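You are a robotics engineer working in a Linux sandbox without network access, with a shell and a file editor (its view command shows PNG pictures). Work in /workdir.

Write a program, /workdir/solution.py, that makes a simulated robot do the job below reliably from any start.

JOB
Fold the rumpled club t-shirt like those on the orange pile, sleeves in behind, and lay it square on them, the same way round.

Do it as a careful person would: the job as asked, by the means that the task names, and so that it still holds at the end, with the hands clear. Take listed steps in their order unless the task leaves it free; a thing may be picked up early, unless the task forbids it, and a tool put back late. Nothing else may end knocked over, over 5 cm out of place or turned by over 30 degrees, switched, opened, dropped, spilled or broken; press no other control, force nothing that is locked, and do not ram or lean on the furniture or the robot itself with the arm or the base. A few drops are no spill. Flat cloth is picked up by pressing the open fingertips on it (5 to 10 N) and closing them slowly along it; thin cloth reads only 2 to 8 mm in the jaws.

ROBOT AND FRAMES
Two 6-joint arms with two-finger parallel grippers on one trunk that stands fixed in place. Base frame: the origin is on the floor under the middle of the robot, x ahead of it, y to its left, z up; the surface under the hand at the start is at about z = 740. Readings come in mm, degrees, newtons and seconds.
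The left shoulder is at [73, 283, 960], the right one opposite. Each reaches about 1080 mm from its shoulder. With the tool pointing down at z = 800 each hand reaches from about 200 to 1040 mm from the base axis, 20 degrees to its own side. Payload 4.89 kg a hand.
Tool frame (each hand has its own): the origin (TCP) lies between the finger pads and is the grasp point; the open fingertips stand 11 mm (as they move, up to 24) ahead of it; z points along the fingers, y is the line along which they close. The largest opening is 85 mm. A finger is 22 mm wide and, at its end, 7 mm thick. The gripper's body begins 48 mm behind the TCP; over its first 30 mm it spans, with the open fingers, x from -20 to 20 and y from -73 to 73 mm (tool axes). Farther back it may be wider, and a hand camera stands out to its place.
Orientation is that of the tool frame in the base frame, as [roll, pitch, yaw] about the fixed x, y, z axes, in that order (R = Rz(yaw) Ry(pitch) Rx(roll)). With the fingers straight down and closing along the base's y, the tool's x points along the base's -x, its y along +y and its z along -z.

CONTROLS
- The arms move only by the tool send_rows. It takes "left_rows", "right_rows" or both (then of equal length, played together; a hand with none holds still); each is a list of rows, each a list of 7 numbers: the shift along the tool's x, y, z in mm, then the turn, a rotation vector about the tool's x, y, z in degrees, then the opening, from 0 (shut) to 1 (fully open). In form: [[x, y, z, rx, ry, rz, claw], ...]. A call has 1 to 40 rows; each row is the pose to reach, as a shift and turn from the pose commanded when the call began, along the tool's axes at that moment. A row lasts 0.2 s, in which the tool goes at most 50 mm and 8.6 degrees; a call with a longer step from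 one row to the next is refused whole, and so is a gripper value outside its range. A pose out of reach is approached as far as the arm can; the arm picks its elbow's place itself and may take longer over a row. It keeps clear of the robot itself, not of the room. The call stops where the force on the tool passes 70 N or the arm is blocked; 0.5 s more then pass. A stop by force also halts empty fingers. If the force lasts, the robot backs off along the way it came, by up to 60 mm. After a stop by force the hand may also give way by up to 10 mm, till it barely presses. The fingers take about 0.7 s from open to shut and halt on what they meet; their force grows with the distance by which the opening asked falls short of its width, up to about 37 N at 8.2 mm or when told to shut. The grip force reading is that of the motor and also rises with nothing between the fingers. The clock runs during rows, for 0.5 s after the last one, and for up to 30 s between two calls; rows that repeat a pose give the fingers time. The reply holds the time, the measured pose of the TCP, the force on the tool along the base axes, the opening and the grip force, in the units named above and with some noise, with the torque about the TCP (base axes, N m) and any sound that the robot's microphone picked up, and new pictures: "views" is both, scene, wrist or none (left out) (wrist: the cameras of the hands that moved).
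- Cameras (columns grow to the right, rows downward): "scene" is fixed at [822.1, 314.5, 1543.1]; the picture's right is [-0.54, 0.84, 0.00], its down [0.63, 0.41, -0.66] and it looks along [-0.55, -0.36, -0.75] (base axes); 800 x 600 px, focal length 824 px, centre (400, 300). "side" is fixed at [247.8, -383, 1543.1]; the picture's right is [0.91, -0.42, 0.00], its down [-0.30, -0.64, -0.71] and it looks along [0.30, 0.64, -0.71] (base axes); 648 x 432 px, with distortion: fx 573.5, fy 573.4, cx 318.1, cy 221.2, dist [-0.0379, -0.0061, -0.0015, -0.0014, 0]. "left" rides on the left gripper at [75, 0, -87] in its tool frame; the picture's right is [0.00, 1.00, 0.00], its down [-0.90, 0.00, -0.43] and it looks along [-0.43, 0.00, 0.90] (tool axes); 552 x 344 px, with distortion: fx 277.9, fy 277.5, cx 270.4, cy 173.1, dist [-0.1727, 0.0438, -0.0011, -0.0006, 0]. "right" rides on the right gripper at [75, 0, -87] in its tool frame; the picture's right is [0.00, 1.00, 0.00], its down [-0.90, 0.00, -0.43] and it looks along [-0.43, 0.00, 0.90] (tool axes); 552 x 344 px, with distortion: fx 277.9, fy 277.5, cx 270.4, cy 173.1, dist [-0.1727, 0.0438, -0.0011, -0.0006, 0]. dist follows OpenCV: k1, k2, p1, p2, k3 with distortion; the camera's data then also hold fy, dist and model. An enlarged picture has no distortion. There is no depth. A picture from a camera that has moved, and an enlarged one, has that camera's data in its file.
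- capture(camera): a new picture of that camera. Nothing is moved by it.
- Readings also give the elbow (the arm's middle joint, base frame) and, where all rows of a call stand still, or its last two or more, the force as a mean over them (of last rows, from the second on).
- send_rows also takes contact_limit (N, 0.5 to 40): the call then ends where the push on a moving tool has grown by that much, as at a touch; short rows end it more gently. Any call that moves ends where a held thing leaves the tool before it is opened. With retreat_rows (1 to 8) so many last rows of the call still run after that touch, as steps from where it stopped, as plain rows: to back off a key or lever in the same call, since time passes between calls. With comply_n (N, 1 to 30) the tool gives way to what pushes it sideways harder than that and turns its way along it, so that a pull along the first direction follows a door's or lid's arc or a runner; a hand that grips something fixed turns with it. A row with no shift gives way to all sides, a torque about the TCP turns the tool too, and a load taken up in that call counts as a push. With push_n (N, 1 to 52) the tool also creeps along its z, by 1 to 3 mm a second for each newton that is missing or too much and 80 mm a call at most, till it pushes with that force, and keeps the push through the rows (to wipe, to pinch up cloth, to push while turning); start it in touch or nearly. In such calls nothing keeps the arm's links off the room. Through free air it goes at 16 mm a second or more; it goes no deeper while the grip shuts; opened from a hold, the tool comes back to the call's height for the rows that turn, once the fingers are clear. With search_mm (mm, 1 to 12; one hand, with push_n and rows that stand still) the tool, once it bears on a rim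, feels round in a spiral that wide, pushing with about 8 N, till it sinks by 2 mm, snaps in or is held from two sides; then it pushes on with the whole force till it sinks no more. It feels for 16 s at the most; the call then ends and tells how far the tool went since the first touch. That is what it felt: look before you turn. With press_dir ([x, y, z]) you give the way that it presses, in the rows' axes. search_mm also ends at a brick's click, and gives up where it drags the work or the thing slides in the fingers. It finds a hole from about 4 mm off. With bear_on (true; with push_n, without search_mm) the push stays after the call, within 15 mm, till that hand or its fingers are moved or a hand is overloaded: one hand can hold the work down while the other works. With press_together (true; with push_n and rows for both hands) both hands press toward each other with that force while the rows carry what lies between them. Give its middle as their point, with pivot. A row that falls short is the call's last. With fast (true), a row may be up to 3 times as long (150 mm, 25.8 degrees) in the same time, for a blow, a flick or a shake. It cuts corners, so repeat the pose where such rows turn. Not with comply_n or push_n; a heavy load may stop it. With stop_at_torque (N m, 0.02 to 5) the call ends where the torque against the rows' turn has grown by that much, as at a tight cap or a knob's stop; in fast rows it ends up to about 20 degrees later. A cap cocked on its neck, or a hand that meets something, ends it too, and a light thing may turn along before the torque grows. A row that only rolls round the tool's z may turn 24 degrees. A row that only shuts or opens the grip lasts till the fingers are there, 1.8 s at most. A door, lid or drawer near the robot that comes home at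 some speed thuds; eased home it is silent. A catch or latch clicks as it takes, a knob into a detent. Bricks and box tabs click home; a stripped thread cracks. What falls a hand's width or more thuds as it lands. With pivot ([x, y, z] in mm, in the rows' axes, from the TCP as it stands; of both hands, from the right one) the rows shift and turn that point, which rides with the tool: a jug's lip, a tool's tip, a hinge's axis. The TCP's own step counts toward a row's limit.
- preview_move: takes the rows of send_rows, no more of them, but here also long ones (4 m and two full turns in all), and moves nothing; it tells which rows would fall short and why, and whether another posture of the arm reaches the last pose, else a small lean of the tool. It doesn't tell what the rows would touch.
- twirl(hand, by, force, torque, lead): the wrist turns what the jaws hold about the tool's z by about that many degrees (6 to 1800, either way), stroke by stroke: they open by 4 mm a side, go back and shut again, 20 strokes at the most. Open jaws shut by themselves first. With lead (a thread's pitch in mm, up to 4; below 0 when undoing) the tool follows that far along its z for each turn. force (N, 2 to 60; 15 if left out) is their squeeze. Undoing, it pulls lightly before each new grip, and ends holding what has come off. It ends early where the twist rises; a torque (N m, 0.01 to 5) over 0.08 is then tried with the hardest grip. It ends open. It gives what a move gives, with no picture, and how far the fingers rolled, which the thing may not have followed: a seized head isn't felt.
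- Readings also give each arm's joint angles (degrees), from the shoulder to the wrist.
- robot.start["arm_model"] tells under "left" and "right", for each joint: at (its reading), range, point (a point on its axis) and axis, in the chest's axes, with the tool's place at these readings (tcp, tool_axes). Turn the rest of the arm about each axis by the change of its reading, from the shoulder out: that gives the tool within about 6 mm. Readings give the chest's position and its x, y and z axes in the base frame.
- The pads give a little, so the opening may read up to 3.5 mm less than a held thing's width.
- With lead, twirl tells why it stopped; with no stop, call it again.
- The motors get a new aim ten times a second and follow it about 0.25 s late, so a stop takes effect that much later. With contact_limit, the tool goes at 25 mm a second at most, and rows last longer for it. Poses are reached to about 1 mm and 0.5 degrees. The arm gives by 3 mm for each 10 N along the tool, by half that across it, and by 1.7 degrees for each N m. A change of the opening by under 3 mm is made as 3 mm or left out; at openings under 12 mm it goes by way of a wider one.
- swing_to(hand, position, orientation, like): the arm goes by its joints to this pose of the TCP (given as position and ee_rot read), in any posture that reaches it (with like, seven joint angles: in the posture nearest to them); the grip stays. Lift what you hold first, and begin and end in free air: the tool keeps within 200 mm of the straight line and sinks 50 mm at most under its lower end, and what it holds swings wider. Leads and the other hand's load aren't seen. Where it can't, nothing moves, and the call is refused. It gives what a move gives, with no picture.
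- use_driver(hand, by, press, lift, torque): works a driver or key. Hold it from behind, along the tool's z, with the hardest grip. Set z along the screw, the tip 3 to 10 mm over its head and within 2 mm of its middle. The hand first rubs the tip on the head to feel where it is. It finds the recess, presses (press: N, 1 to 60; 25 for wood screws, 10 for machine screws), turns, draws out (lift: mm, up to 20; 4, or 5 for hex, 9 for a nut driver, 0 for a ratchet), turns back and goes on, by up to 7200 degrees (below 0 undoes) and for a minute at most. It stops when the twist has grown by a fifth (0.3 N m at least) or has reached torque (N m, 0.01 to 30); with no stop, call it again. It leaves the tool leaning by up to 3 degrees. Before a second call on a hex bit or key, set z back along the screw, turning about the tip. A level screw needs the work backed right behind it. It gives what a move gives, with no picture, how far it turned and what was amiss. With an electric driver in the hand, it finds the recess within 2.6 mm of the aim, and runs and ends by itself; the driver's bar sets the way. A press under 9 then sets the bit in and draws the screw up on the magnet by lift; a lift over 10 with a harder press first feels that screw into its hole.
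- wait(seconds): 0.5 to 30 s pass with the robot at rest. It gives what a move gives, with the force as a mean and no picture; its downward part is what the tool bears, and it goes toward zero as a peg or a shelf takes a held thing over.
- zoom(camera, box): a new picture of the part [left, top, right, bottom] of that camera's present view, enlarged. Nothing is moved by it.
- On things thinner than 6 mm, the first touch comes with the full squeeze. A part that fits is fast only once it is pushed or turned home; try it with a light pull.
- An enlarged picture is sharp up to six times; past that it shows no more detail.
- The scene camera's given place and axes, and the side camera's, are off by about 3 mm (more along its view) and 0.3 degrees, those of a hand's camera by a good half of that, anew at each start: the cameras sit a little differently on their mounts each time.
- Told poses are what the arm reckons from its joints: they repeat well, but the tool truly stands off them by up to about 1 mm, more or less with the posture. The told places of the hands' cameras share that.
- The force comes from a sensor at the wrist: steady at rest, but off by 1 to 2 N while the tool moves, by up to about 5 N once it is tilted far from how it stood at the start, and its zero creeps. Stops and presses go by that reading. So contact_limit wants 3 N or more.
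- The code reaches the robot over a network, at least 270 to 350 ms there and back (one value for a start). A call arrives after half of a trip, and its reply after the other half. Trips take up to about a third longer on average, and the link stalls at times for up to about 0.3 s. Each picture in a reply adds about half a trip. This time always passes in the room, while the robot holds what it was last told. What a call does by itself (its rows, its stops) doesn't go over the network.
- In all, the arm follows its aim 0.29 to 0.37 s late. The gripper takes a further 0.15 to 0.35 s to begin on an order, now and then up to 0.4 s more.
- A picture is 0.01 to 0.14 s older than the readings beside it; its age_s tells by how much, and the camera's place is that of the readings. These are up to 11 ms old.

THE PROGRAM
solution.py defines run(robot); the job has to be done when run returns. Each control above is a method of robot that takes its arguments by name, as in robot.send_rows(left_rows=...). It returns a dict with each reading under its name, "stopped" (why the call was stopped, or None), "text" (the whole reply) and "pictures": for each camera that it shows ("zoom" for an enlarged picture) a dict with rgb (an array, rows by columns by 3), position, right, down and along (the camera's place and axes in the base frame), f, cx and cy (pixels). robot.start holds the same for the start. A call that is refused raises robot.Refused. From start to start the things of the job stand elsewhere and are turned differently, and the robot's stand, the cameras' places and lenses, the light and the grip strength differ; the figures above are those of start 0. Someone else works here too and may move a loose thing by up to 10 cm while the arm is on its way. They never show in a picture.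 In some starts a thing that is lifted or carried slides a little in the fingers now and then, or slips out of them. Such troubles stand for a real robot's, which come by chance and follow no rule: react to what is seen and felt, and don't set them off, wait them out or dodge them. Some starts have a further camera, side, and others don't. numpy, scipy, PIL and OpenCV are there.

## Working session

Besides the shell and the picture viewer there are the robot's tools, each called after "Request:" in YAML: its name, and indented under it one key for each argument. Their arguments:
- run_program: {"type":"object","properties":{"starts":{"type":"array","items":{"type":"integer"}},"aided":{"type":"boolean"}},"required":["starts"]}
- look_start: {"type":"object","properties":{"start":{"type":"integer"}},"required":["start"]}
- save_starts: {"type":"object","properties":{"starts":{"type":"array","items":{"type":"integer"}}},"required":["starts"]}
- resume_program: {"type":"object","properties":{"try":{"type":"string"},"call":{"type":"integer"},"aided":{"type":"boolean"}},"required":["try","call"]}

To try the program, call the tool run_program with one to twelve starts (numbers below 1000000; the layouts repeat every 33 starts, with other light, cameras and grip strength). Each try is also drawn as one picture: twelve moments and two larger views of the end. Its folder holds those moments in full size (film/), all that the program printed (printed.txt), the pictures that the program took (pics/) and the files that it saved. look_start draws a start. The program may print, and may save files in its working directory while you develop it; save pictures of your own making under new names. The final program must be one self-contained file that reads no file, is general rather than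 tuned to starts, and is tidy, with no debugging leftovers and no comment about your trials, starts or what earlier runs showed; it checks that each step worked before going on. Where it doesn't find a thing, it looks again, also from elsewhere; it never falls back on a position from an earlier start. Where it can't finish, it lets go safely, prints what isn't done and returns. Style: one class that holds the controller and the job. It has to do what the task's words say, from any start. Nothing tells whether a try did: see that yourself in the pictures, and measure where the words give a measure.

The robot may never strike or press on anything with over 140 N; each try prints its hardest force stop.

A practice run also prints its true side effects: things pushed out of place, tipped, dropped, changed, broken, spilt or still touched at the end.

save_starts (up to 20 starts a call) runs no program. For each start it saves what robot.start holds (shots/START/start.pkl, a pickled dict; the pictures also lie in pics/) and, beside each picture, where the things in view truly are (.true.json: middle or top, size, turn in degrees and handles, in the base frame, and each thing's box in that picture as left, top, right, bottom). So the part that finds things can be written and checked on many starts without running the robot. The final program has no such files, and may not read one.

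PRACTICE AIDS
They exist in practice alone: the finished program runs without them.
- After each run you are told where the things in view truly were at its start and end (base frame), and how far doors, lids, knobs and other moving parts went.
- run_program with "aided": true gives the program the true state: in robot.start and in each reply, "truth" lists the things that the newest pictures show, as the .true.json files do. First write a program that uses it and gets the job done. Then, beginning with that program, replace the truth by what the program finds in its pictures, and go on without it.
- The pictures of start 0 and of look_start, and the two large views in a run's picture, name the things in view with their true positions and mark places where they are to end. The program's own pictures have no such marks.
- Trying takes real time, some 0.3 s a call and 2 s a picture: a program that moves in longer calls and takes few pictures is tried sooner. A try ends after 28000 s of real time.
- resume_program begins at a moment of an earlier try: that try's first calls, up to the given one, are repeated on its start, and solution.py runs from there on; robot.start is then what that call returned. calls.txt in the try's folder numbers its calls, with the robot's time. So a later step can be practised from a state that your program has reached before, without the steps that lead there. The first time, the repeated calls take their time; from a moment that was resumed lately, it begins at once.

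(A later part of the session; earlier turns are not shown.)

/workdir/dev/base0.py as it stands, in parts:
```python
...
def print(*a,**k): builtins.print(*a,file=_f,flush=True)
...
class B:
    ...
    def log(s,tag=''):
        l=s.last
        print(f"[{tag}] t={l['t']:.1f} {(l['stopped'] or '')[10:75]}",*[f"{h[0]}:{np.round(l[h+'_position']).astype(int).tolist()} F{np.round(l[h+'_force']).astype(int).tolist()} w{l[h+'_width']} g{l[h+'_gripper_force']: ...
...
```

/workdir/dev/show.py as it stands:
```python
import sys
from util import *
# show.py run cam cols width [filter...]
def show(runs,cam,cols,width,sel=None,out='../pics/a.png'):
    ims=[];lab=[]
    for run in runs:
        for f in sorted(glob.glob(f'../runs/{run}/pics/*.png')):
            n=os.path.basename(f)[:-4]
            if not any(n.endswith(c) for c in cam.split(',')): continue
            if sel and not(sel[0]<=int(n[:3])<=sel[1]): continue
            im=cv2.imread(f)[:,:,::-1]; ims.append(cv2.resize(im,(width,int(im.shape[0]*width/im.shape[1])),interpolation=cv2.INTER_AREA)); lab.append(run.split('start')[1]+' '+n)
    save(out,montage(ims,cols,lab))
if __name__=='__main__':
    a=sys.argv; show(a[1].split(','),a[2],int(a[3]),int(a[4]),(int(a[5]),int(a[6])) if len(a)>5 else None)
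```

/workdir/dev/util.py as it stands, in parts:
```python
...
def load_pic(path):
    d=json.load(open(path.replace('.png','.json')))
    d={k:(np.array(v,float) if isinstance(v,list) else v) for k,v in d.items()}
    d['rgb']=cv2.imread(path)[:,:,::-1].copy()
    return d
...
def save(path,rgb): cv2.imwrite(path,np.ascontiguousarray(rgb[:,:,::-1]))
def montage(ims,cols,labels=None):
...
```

View /workdir/pics/a.png

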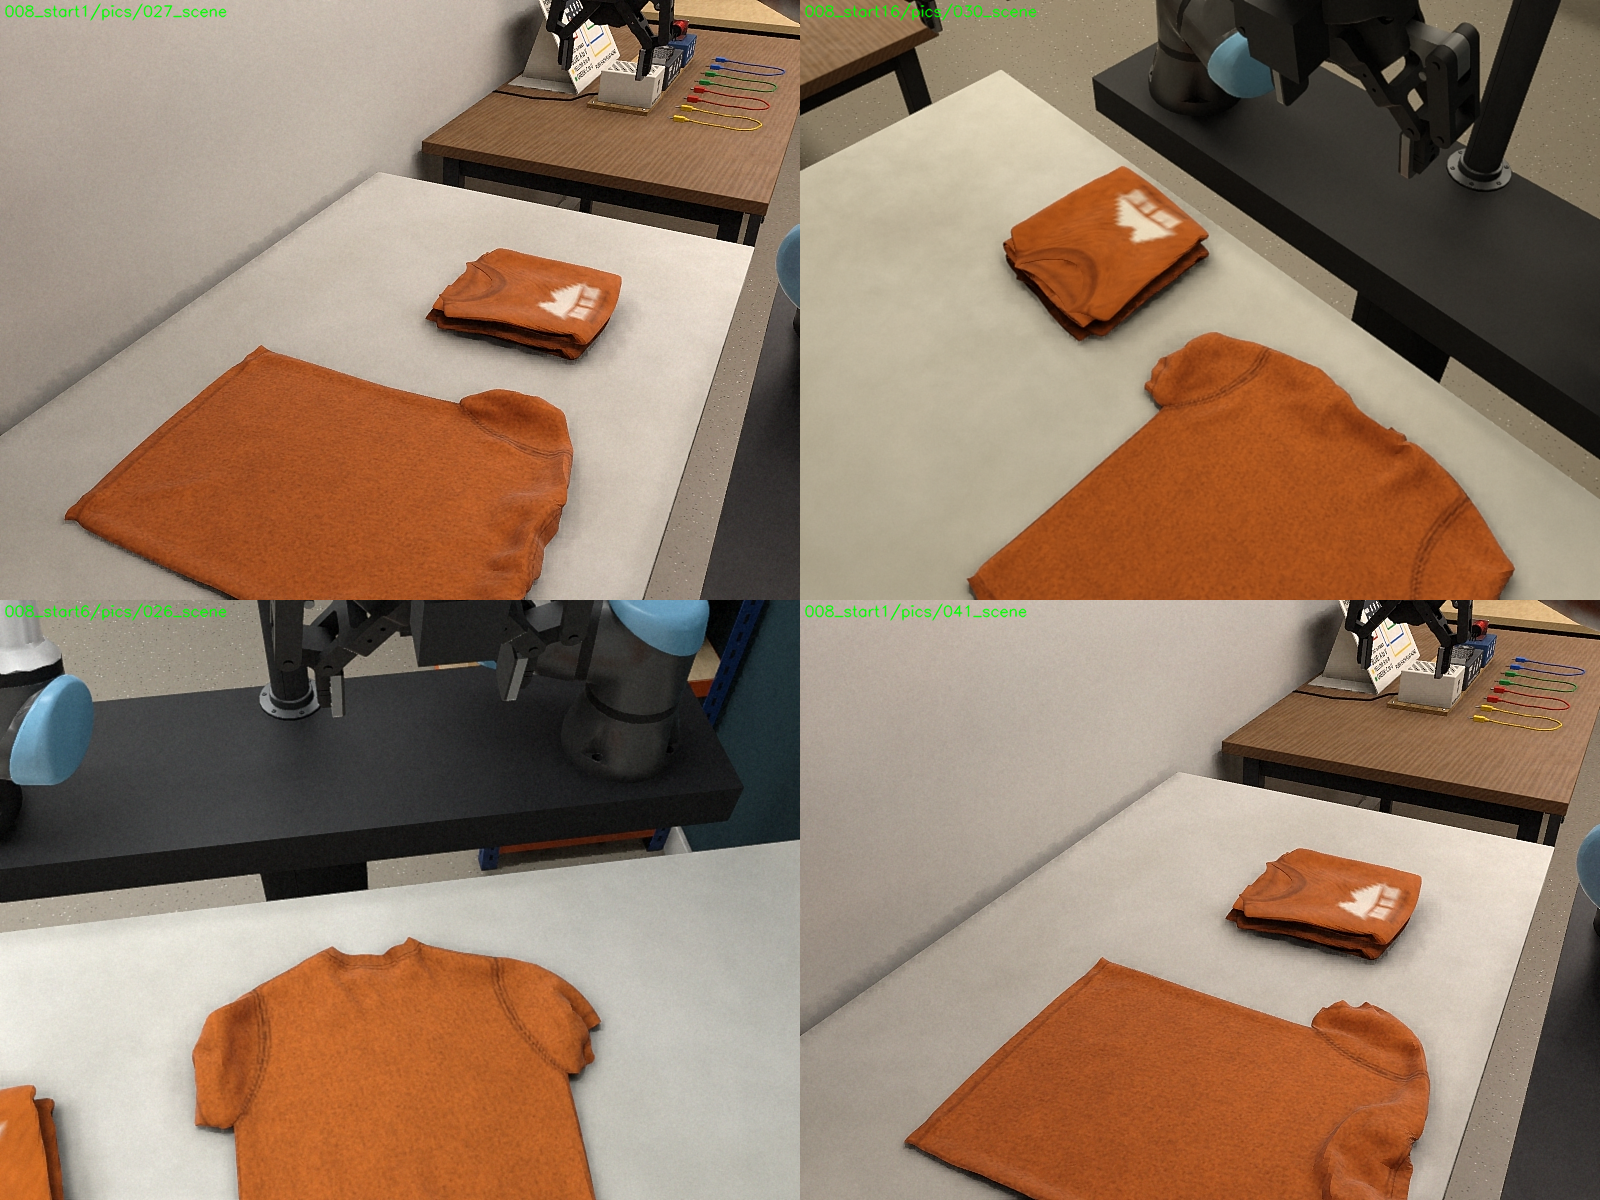

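```bash
cd /workdir/dev; sed -n '/^def run/,$p' ../runs/007_start0/solution.py; python3 - <<'E'
from util import *
ims=[];lab=[]
for f in ['005_start0/pics/060_side','007_start0/pics/071_scene','007_start0/pics/073_scene','007_start0/pics/080_scene','007_start0/pics/083_scene','007_start0/pics/084_zoom']:
    p=load_pic('../runs/'+f+'.png'); ims.append(cv2.resize(p['rgb'],(640,int(640*p['rgb'].shape[0]/p['rgb'].shape[1])))); lab.append(f)
save('../pics/a.png',montage(ims,3,lab))
E
```

```text
def run(robot):
    b=B(robot)
    a=4.
    L,R=down(-90+a,6),down(90+a,6)
    b.move('pre',left=([340,312,900],L,.5),right=([340,170,900],R,.5),turn=8.4)
    pinch2(b,dict(left=((323,313),a,L),right=((328,169),a,R)),w=36,depth=21,views='wrist',lam=4)
    pl,pr=b.pos('left'),b.pos('right')
    A=arc(pl,(772,345),b.rot('left'),a,0,n=14,hk=.6,end=20); Bq=arc(pr,(779,201),b.rot('right'),a+215,18,n=14,hk=.6,end=20)
    b.send(dict(left=A,right=Bq),'fold',views='both'); b.truth()
    b.move('open',left=(None,None,.4),right=(None,None,.4))
    b.move('up',left=[(b.pos('left')+[15,0,50],None,.4),([620,280,1100],down(0,-20),1)],right=[(b.pos('right')+[15,0,50],None,.4),([480,-50,950],R,.6)],kw=dict(views='both')); b.truth()
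    b.move('pre',left=([570,335,900],L,.6),right=([575,175,900],R,.6),turn=8.4)
    pinch2(b,dict(left=((558,335),a,L),right=((568,177),a,R)),w=50,depth=30,views='wrist',lam=4,n=9,above=55)
    c=np.array([430,-277,0.]); u=unit(22); v=unit(112); hw=np.linalg.norm(b.pos('left')-b.pos('right'))/2
    L2,R2=down(-90+22,6),down(90+22,6)
    m=(b.pos('left')+b.pos('right'))/2
    def both(tag,pts,**k):
        b.move(tag,left=[(p+unit(an+90)*hw,down(-90+an,6),0) for p,an in pts],right=[(p-unit(an+90)*hw,down(90+an,6),0) for p,an in pts],**k); b.truth()
    both('lift',[(m+[60,0,90],a),(m+[140,0,210],a),(m+[140,-30,310],a)],step=35,kw=dict(views='both'))
    both('carry',[(c+u*140+[0,0,1075],22)],step=35,hold=2,kw=dict(views='both'))
    both('lay',[(c+u*125+[0,0,1030],22),(c+u*-80+[0,0,835],22),(c+u*-98+[0,0,818],22)],step=25,kw=dict(views='both'))
    b.move('open',left=(None,None,.5),right=(None,None,.5))
    b.move('up',left=[(b.pos('left')+[0,0,60]-u*10,None,.5),([450,200,1100],down(0),1)],right=[(b.pos('right')+[0,0,60]-u*10,None,.5),([470,-277,1100],down(0,-20),1)],kw=dict(views='both')); b.truth()
    b.r.zoom(camera='scene',box=[30,200,310,440])
```

View /workdir/pics/a.png

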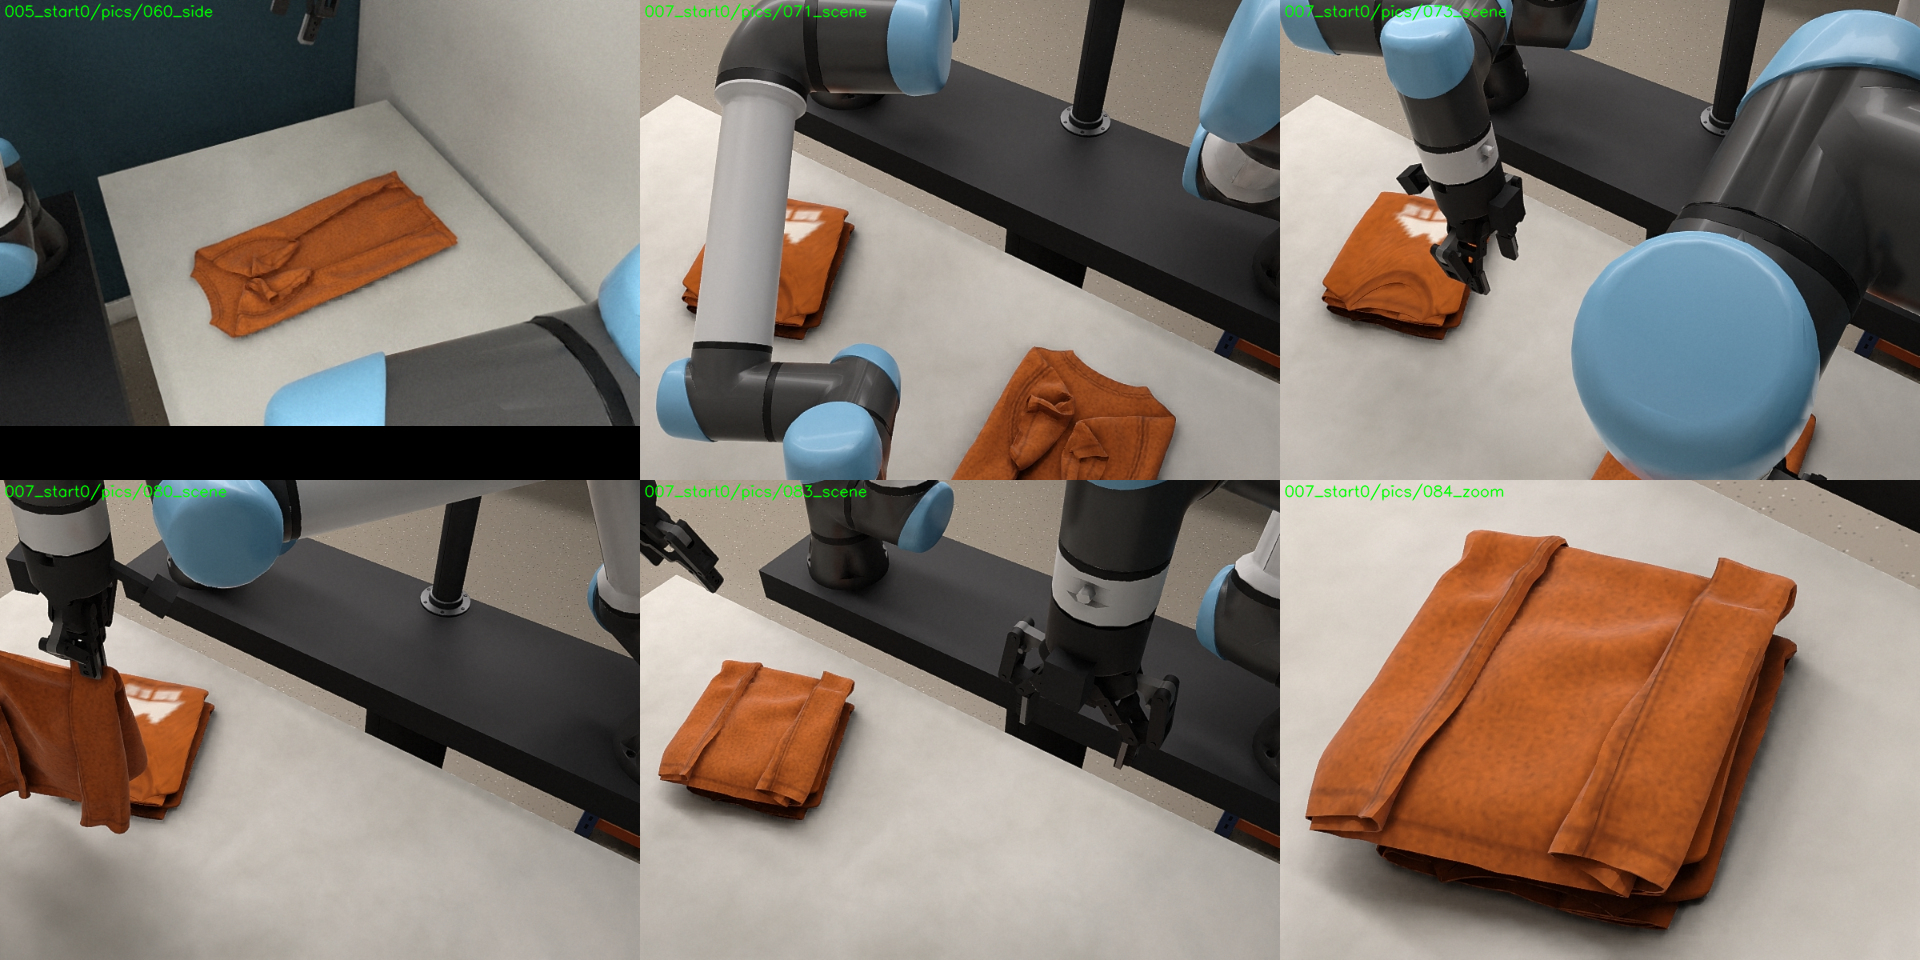

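```bash
cd /workdir/dev; ls ../runs/008_start16/pics ../runs/008_start6/pics ../runs/004_start0/pics ../runs/004_start0/film| grep png | tr '\n' ' '; python3 - <<'E'
from util import *
for f in sorted(glob.glob('../runs/00[4-8]*/pics/*zoom.png'))[:8]+sorted(glob.glob('../runs/008_start15/pics/*zoom.png')):
    p=load_pic(f); print(f,p['rgb'].shape,{k:v for k,v in p.items() if k not in('rgb','position','right','down','along')})
s=pickle.load(open('../shots/0/start.pkl','rb')); print(s['arm_model']); print(s.keys())
print({k:v for k,v in s['pictures']['left'].items() if k!='rgb'})
for i in range(20):
    s=pickle.load(open(f'../shots/{i}/start.pkl','rb')); p=s['pictures']['left']
    m=s['arm_model']['left']
    print(i,np.round(s['chest position']),p['rgb'].shape,round(p['f']),round(p['cx']),round(p['cy']),np.round(np.array(s['left_position'])-p['position']), np.round(m['joints'][0]['point']) if 'joints' in m else '')
E
python3 show.py 008_start1,008_start16,008_start6 scene 4 480 18 37
```

```text
00_0s.png 01_6s.png 02_13s.png 03_21s.png 04_28s.png 05_32s.png 06_32s.png 07_38s.png 08_45s.png 09_50s.png 10_59s.png 11_60s.png 015_left.png 015_right.png 015_scene.png 019_left.png 019_right.png 020_left.png 020_right.png 020_scene.png 021_scene.png 024_left.png 024_right.png 024_scene.png 025_zoom.png 000_left.png 000_right.png 000_scene.png 000_side.png 008_scene.png 009_scene.png 010_scene.png 015_left.png 015_right.png 015_scene.png 016_zoom.png 017_zoom.png 024_scene.png 025_scene.png 030_left.png 030_right.png 030_scene.png 031_zoom.png 032_zoom.png 041_scene.png 046_left.png 046_right.png 046_scene.png 047_zoom.png 048_zoom.png 000_left.png 000_right.png 000_scene.png 000_side.png 007_scene.png 012_left.png 012_right.png 012_scene.png 013_zoom.png 014_zoom.png 021_scene.png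 026_left.png 026_right.png 026_scene.png 027_zoom.png 028_zoom.png 034_scene.png 039_left.png 039_right.png 039_scene.png 040_zoom.png 041_zoom.png ../runs/004_start0/pics/025_zoom.png (347, 552, 3) {'f': 279.4, 'cx': 276.1, 'cy': 170.2, 'age_s': 0.047}
../runs/005_start0/pics/030_zoom.png (347, 552, 3) {'f': 279.4, 'cx': 276.1, 'cy': 170.2, 'age_s': 0.047}
../runs/007_start0/pics/084_zoom.png (600, 800, 3) {'f': 2060.6, 'cx': 975.0, 'cy': 250.0, 'age_s': 0.042}
../runs/008_start0/pics/016_zoom.png (347, 552, 3) {'f': 511.3, 'cx': 265.2, 'cy': 335.8, 'age_s': 0.044}
../runs/008_start0/pics/017_zoom.png (347, 552, 3) {'f': 512.5, 'cx': 265.2, 'cy': 26.4, 'age_s': 0.034}
../runs/008_start1/pics/014_zoom.png (347, 552, 3) {'f': 511.3, 'cx': 265.2, 'cy': 335.8, 'age_s': 0.027}
../runs/008_start1/pics/015_zoom.png (347, 552, 3) {'f': 512.5, 'cx': 265.2, 'cy': 26.4, 'age_s': 0.035}
../runs/008_start1/pics/028_zoom.png (347, 552, 3) {'f': 511.3, 'cx': 265.2, 'cy': 335.8, 'age_s': 0.037}
../runs/008_start15/pics/004_zoom.png (347, 552, 3) {'f': 500.4, 'cx': 276.5, 'cy': 258.4, 'age_s': 0.037}
{'left': {'at': [-5.23, -4.19, 0.0, 99.76, 95.52, 89.99, -5.23], 'range': [[-170.0, 170.0], [-95.0, 112.0], [0.0, 0.0], [2.0, 164.0], [-66.0, 273.0], [-170.0, 170.0], [-175.0, 175.0]], 'point': [[60.0, 420.0, 0.0], [72.6, 282.6, 0.0], [72.6, 282.6, 0.0], [29.7, 410.2, 423.9], [418.2, 445.8, 385.9], [429.8, 319.3, 385.9], [529.3, 328.4, 285.8]], 'axis': [[0.0, 0.0, -1.0], [-0.0912, 0.9958, 0.0], [0.0, 0.0, 0.0], [-0.0912, 0.9958, 0.0], [0.0912, -0.9958, 0.0], [0.9958, 0.0912, -0.0007], [0.0007, 0.0002, 1.0]], 'slides': [False, False, False, False, False, False, False], 'tcp': [529.2, 328.4, 143.7], 'tool_axes': [[-1.0, 0.0, 0.0007], [0.0, 1.0, -0.0002], [-0.0007, -0.0002, -1.0]]}, 'right':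 {'at': [14.37, 5.94, 0.0, 96.02, 102.01, 89.97, 14.4], 'range': [[-170.0, 170.0], [-95.0, 112.0], [0.0, 0.0], [2.0, 164.0], [-66.0, 273.0], [-170.0, 170.0], [-175.0, 175.0]], 'point': [[60.0, -420.0, 0.0], [25.8, -286.3, 0.0], [25.8, -286.3, 0.0], [100.9, -402.3, 422.7], [472.4, -307.2, 341.5], [440.9, -184.1, 341.5], [537.8, -159.2, 241.6]], 'axis': [[0.0, 0.0, 1.0], [-0.2481, 0.9687, 0.0], [0.0, 0.0, 0.0], [-0.2481, 0.9687, 0.0], [0.2481, -0.9687, 0.0], [-0.9687, -0.2481, -0.0008], [0.0007, 0.0006, -1.0]], 'slides': [False, False, False, False, False, False, False], 'tcp': [537.9, -159.2, 99.5], 'tool_axes': [[-1.0, 0.0005, -0.0007], [0.0005, 1.0, 0.0006], [0.0007, 0.0006, -1.0]]}}
dict_keys(['stopped', 'text', 't', 'left_position', 'left_ee_rot', 'left_force', 'left_torque', 'left_width', 'left_gripper_force', 'left_joint angles', 'left_elbow', 'right_position', 'right_ee_rot', 'right_force', 'right_torque', 'right_width', 'right_gripper_force', 'right_joint angles', 'right_elbow', 'chest position', 'chest axes', 'pictures', 'arm_model'])
{'position': array([ 454. ,  328.3, 1191.8]), 'right': array([1.0e-04, 1.0e+00, 1.7e-03]), 'down': array([ 9.028e-01, -8.000e-04,  4.301e-01]), 'along': array([ 0.4301,  0.0015, -0.9028]), 'f': 277.9, 'cx': 270.4, 'cy': 173.1, 'fy': 277.5, 'dist': array([-0.1727,  0.0438, -0.0011, -0.0006,  0.    ]), 'model': 'radial', 'age_s': 0.019}
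0 [ -0.   0. 960.] (344, 552, 3) 278 270 173 [ 75.   0. -88.] 
1 [ -0.   0. 960.] (344, 552, 3) 278 270 173 [ 75.  -0. -88.] 
2 [  0.  -0. 960.] (344, 552, 3) 278 270 173 [ 75.   0. -88.] 
3 [ -0.   0. 960.] (344, 552, 3) 278 270 173 [ 75.   0. -88.] 
4 [ -0.   0. 960.] (344, 552, 3) 278 270 173 [ 75.   0. -88.] 
5 [ -0.   0. 960.] (344, 552, 3) 278 270 173 [ 75.   0. -88.] 
6 [  0.  -0. 960.] (344, 552, 3) 278 270 173 [ 75.   1. -89.] 
7 [ -0.  -0. 960.] (344, 552, 3) 278 270 173 [ 75.  -0. -88.] 
8 [  0.   0. 960.] (344, 552, 3) 278 270 173 [ 75.   0. -88.] 
9 [ -0.   0. 960.] (344, 552, 3) 278 270 173 [ 76.   0. -88.] 
10 [ -0.   0. 960.] (344, 552, 3) 278 270 173 [ 75.  -0. -88.] 
11 [ -0.  -0. 960.] (344, 552, 3) 278 270 173 [ 75.  -0. -88.] 
12 [  0.  -0. 960.] (344, 552, 3) 278 270 173 [ 75.   0. -89.] 
13 [ -0.  -0. 960.] (344, 552, 3) 278 270 173 [ 75.   0. -88.] 
14 [ -0.  -0. 960.] (344, 552, 3) 278 270 173 [ 76.   0. -88.] 
15 [ -0.  -0. 960.] (344, 552, 3) 278 270 173 [ 76.   0. -88.] 
16 [ -0.   0. 960.] (344, 552, 3) 278 270 173 [ 75.   0. -88.] 
17 [  0.  -0. 960.] (344, 552, 3) 278 270 173 [ 76.  -0. -88.] 
18 [  0.   0. 960.] (344, 552, 3) 278 270 173 [ 75.  -0. -88.] 
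19 [  0.   0. 960.] (344, 552, 3) 278 270 173 [ 75.  -0. -88.] 
```

View /workdir/pics/a.png

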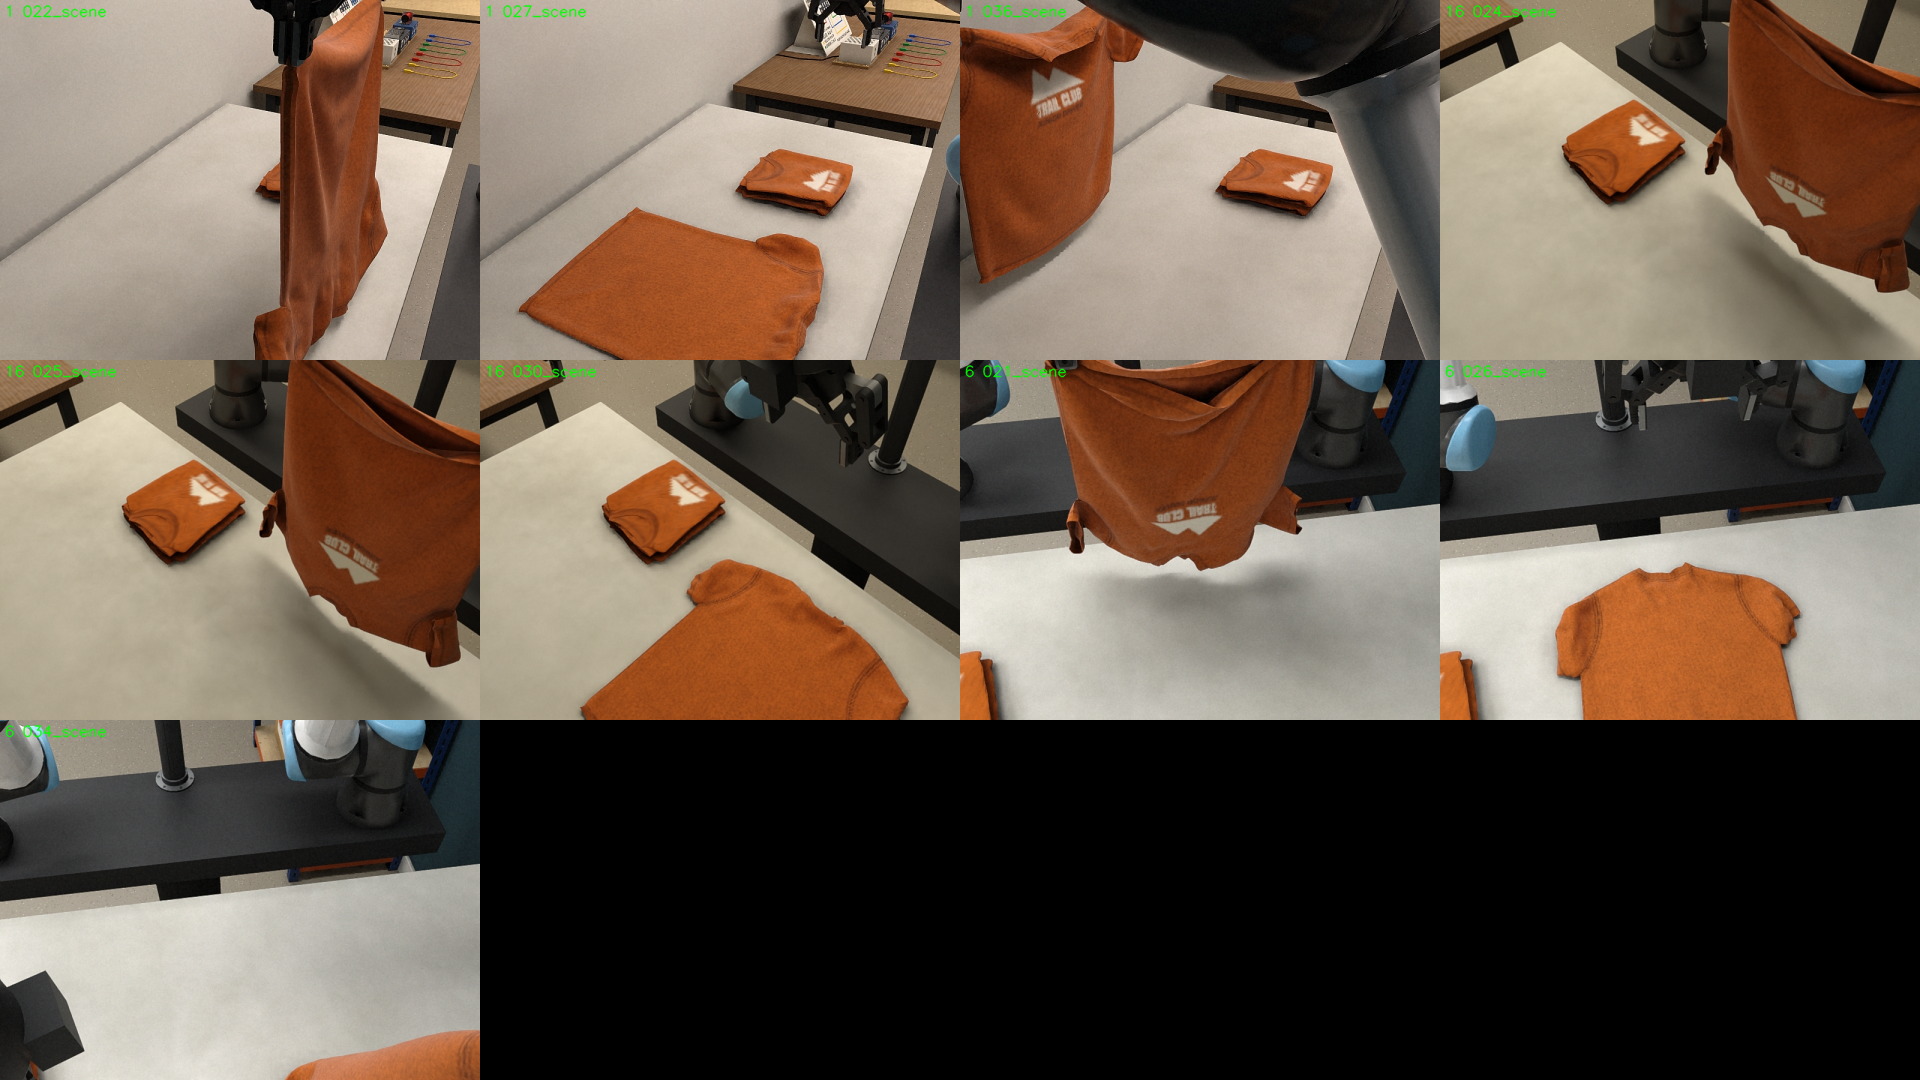

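```bash
cd /workdir; sed -n '/^def run/,$p' runs/005_start0/solution.py; grep -v '^\[above\|^\[pre' runs/005_start0/printed.txt | cut -c1-190 | head -60
```

```text
def run(robot):
    b=B(robot)
    b.move('pre',left=([760,110,900],down(0),.5),right=([440,20,900],down(0),.5))
    pinch(b,dict(left=((778,93),93,down(3)),right=((440,30),93,down(3))),views='wrist')
    L,R=b.pos('left'),b.pos('right')
    cl=lambda x:241+(x-320)*25/480
    tl=lambda p,s:(p[0]-(2*(cl(p[0])+s*107-p[1]))*0.052,2*(cl(p[0])+s*107)-p[1])
    b.send(dict(left=arc(L,tl(L,-1),down(3),93,30),right=arc(R,tl(R,-1),down(3),93,30)),'fold',views='both'); b.truth()
    b.move('open',left=(b.pos('left')+[0,0,4],None,.3),right=(b.pos('right')+[0,0,4],None,.3),hold=2)
    b.move('up',left=[(b.pos('left')+[0,35,40],None,.3),([700,300,1000],down(3),1)],right=[(b.pos('right')+[0,35,40],None,.3),([430,0,950],down(3),1)])
    look(b,x=520,y=270,z=1200,pitch=-20,right=([420,-350,1100],down(0),1))
    b.move('pre',left=([430,480,900],down(0),.5))
    for e in ((430,478),(778,433)):
        pinch(b,dict(left=(e,-87,down(3))),push=0 if e[0]>500 else 5,press=1)
        L=b.pos('left')
        b.send(dict(left=arc(L,tl(L,1),down(3),-87,30)),'fold'); b.truth()
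        b.move('open',left=(b.pos('left')+[0,0,4],None,.3),hold=2)
        b.move('up',left=[(b.pos('left')+[0,-35,40],None,.3),([600,330,1050],down(3),1)],kw=dict(views='wrist'))
    look(b,x=520,y=270,z=1200,pitch=-20)
    b.cap('scene'); b.cap('side')
[down] t=68.4  l:[778,95,765] F[0,0,4] w36.4 g0 r:[440,33,766] F[-1,0,9] w35.6 g1
[close] t=71.7  l:[777,112,766] F[0,-2,6] w2.1 g36 r:[439,50,768] F[0,-2,6] w2.3 g37
[fold] t=74.8  l:[772,218,767] F[-1,0,0] w2.1 g37 r:[428,243,768] F[1,-1,4] w2.1 g37
   T [[790,433,746],[797,208,754],[430,209,764],[427,449,741],[329,240,742]] 0.75 777.0 
[open] t=76.9  l:[771,218,771] F[0,0,1] w25.2 g0 r:[428,243,772] F[0,-1,3] w24.7 g0
[up] t=79.7  l:[699,299,999] F[0,0,0] w85.3 g0 r:[429,0,949] F[0,0,0] w85.3 g0
[look] t=82.8  l:[520,270,1200] F[-1,0,-1] w85.3 g0 r:[419,-349,1102] F[0,0,0] w85.3 g0
   T [[790,433,746],[796,218,756],[431,196,762],[427,449,741],[329,242,742]] 0.75 776.0 
[down] t=89.5  l:[430,476,766] F[-2,-1,9] w36.9 g2
[close] t=92.3  l:[431,458,768] F[0,1,4] w2.1 g37
[fold] t=95.0  l:[443,237,768] F[0,0,2] w2.1 g36
   T [[757,431,751],[796,218,756],[431,197,762],[437,269,752],[330,243,742]] 0.59 776.0 
[open] t=96.7  l:[443,238,772] F[-1,0,0] w24.7 g0
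[up] t=99.5  l:[599,330,1049] F[-1,0,-1] w84.8 g0
[down] t=104.0  l:[778,431,765] F[-1,0,5] w35.9 g0
[close] t=106.9  l:[780,414,766] F[-1,3,8] w0.8 g34
[fold] t=109.6  l:[785,317,766] F[-1,1,2] w0.8 g35
   T [[771,331,758],[796,218,756],[421,181,761],[440,268,755],[330,238,742]] 0.58 772.0 
[open] t=111.2  l:[784,317,770] F[0,0,3] w26.0 g0
[up] t=114.0  l:[599,330,1049] F[0,0,0] w84.8 g0
[look] t=116.3  l:[520,270,1200] F[-1,0,-1] w84.8 g0
   T [[791,342,757],[796,218,756],[421,181,761],[440,268,755],[330,238,742]] 0.58 772.0 
   T [[791,342,757],[796,218,756],[421,181,761],[440,268,755],[330,238,742]] 0.58 772.0 
   T [[791,342,757],[796,218,756],[421,181,761],[440,268,755],[330,238,742]] 0.58 772.0 
```

```bash
cd /workdir/dev; cat > t_hem.py <<'E'
from util import *
from scipy.ndimage import gaussian_filter1d, map_coordinates
def chart(pics,c,z=745,half=450):
    o=np.array(c,float)-half; im=np.zeros((2*half,2*half,3),np.uint8); seen=np.zeros(im.shape[:2],bool)
    for p in pics:
        K=np.array([[p['f'],0,p['cx']],[0,p['f'],p['cy']],[0,0,1]])
        H=K@np.array([p['right'],p['down'],p['along']])@np.c_[[0,1,0],[1,0,0],np.r_[o,z]-p['position']]
        v,u=np.indices(p['rgb'].shape[:2]); xn=(u-p['cx'])/p['f']; yn=(v-p['cy'])/p['f']
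        free=((yn<.1)|(abs(xn)<.32))&(yn<.5)
        w=lambda a:cv2.warpPerspective(a,H,im.shape[:2],flags=cv2.INTER_LINEAR|cv2.WARP_INVERSE_MAP)
        ok=w(free.astype(np.uint8)*255)==255
        im[ok]=w(p['rgb'])[ok]; seen|=ok
    return o,im,seen
def blob(im):
    r,g,b=cv2.split(cv2.GaussianBlur(im.astype(np.float32),(0,0),1))
    m=((b<.45*r)&(g<.72*r)&(r>30)).astype(np.uint8)
    cs,_=cv2.findContours(m,cv2.RETR_EXTERNAL,cv2.CHAIN_APPROX_NONE); c=max(cs,key=cv2.contourArea)
    return c[:,0,::-1].astype(float)
def resample(c,step=2):
    c=gaussian_filter1d(c,2,axis=0,mode='wrap'); c=np.vstack([c,c[:1]]); s=np.r_[0,np.cumsum(np.linalg.norm(np.diff(c,axis=0),axis=1))]
    t=np.arange(0,s[-1],step); c=np.c_[np.interp(t,s,c[:,0]),np.interp(t,s,c[:,1])]
    a=np.sum(c[:,0]*np.roll(c[:,1],-1)-c[:,1]*np.roll(c[:,0],-1))
    return c if a>0 else c[::-1]
if __name__=='__main__':
  ims=[];lab=[]
  for s in (1,16,5,6,7,9,13,0,3,12):
    fs=sorted(glob.glob(f'../runs/008_start{s}/pics/*_zoom.png'))
    for a,b in zip(fs[::2],fs[1::2]):
        pa,pb=load_pic(a),load_pic(b)
        o,im,seen=chart([pb,pa],(520,pa['position'][1]),half=330)
        c=resample(blob(im))
        t=np.roll(c,-6,0)-np.roll(c,6,0); t/=np.linalg.norm(t,axis=1,keepdims=True); n=np.c_[-t[:,1],t[:,0]]
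        d=np.arange(0,36)
        P=c[:,None]+n[:,None]*d[None,:,None]
        S=np.log(map_coordinates(im[...,0].astype(float)+im[...,1],[P[...,0],P[...,1]],order=1)+5)
        S=gaussian_filter1d(gaussian_filter1d(S,5,axis=0,mode='wrap'),.8,axis=1)
        V=np.minimum(S[:,:-10],S[:,10:])-S[:,5:-5]
        e=V[:,4:18].max(1)
        v=im.copy()
        for p,x in zip(c-n*5,e): cv2.circle(v,(int(p[1]),int(p[0])),2,(0,255,0) if x>.05 else (0,200,255) if x>.03 else (0,0,160) if x>.015 else (90,90,90),-1)
        ims.append(cv2.resize(v[::-1,::-1],(480,480),interpolation=cv2.INTER_AREA));lab.append(f'{s} '+a[-12:-9])
  save('../pics/a.png',montage(ims[:16],4,lab))
E
python3 t_hem.py
```

```text
(no output)
```

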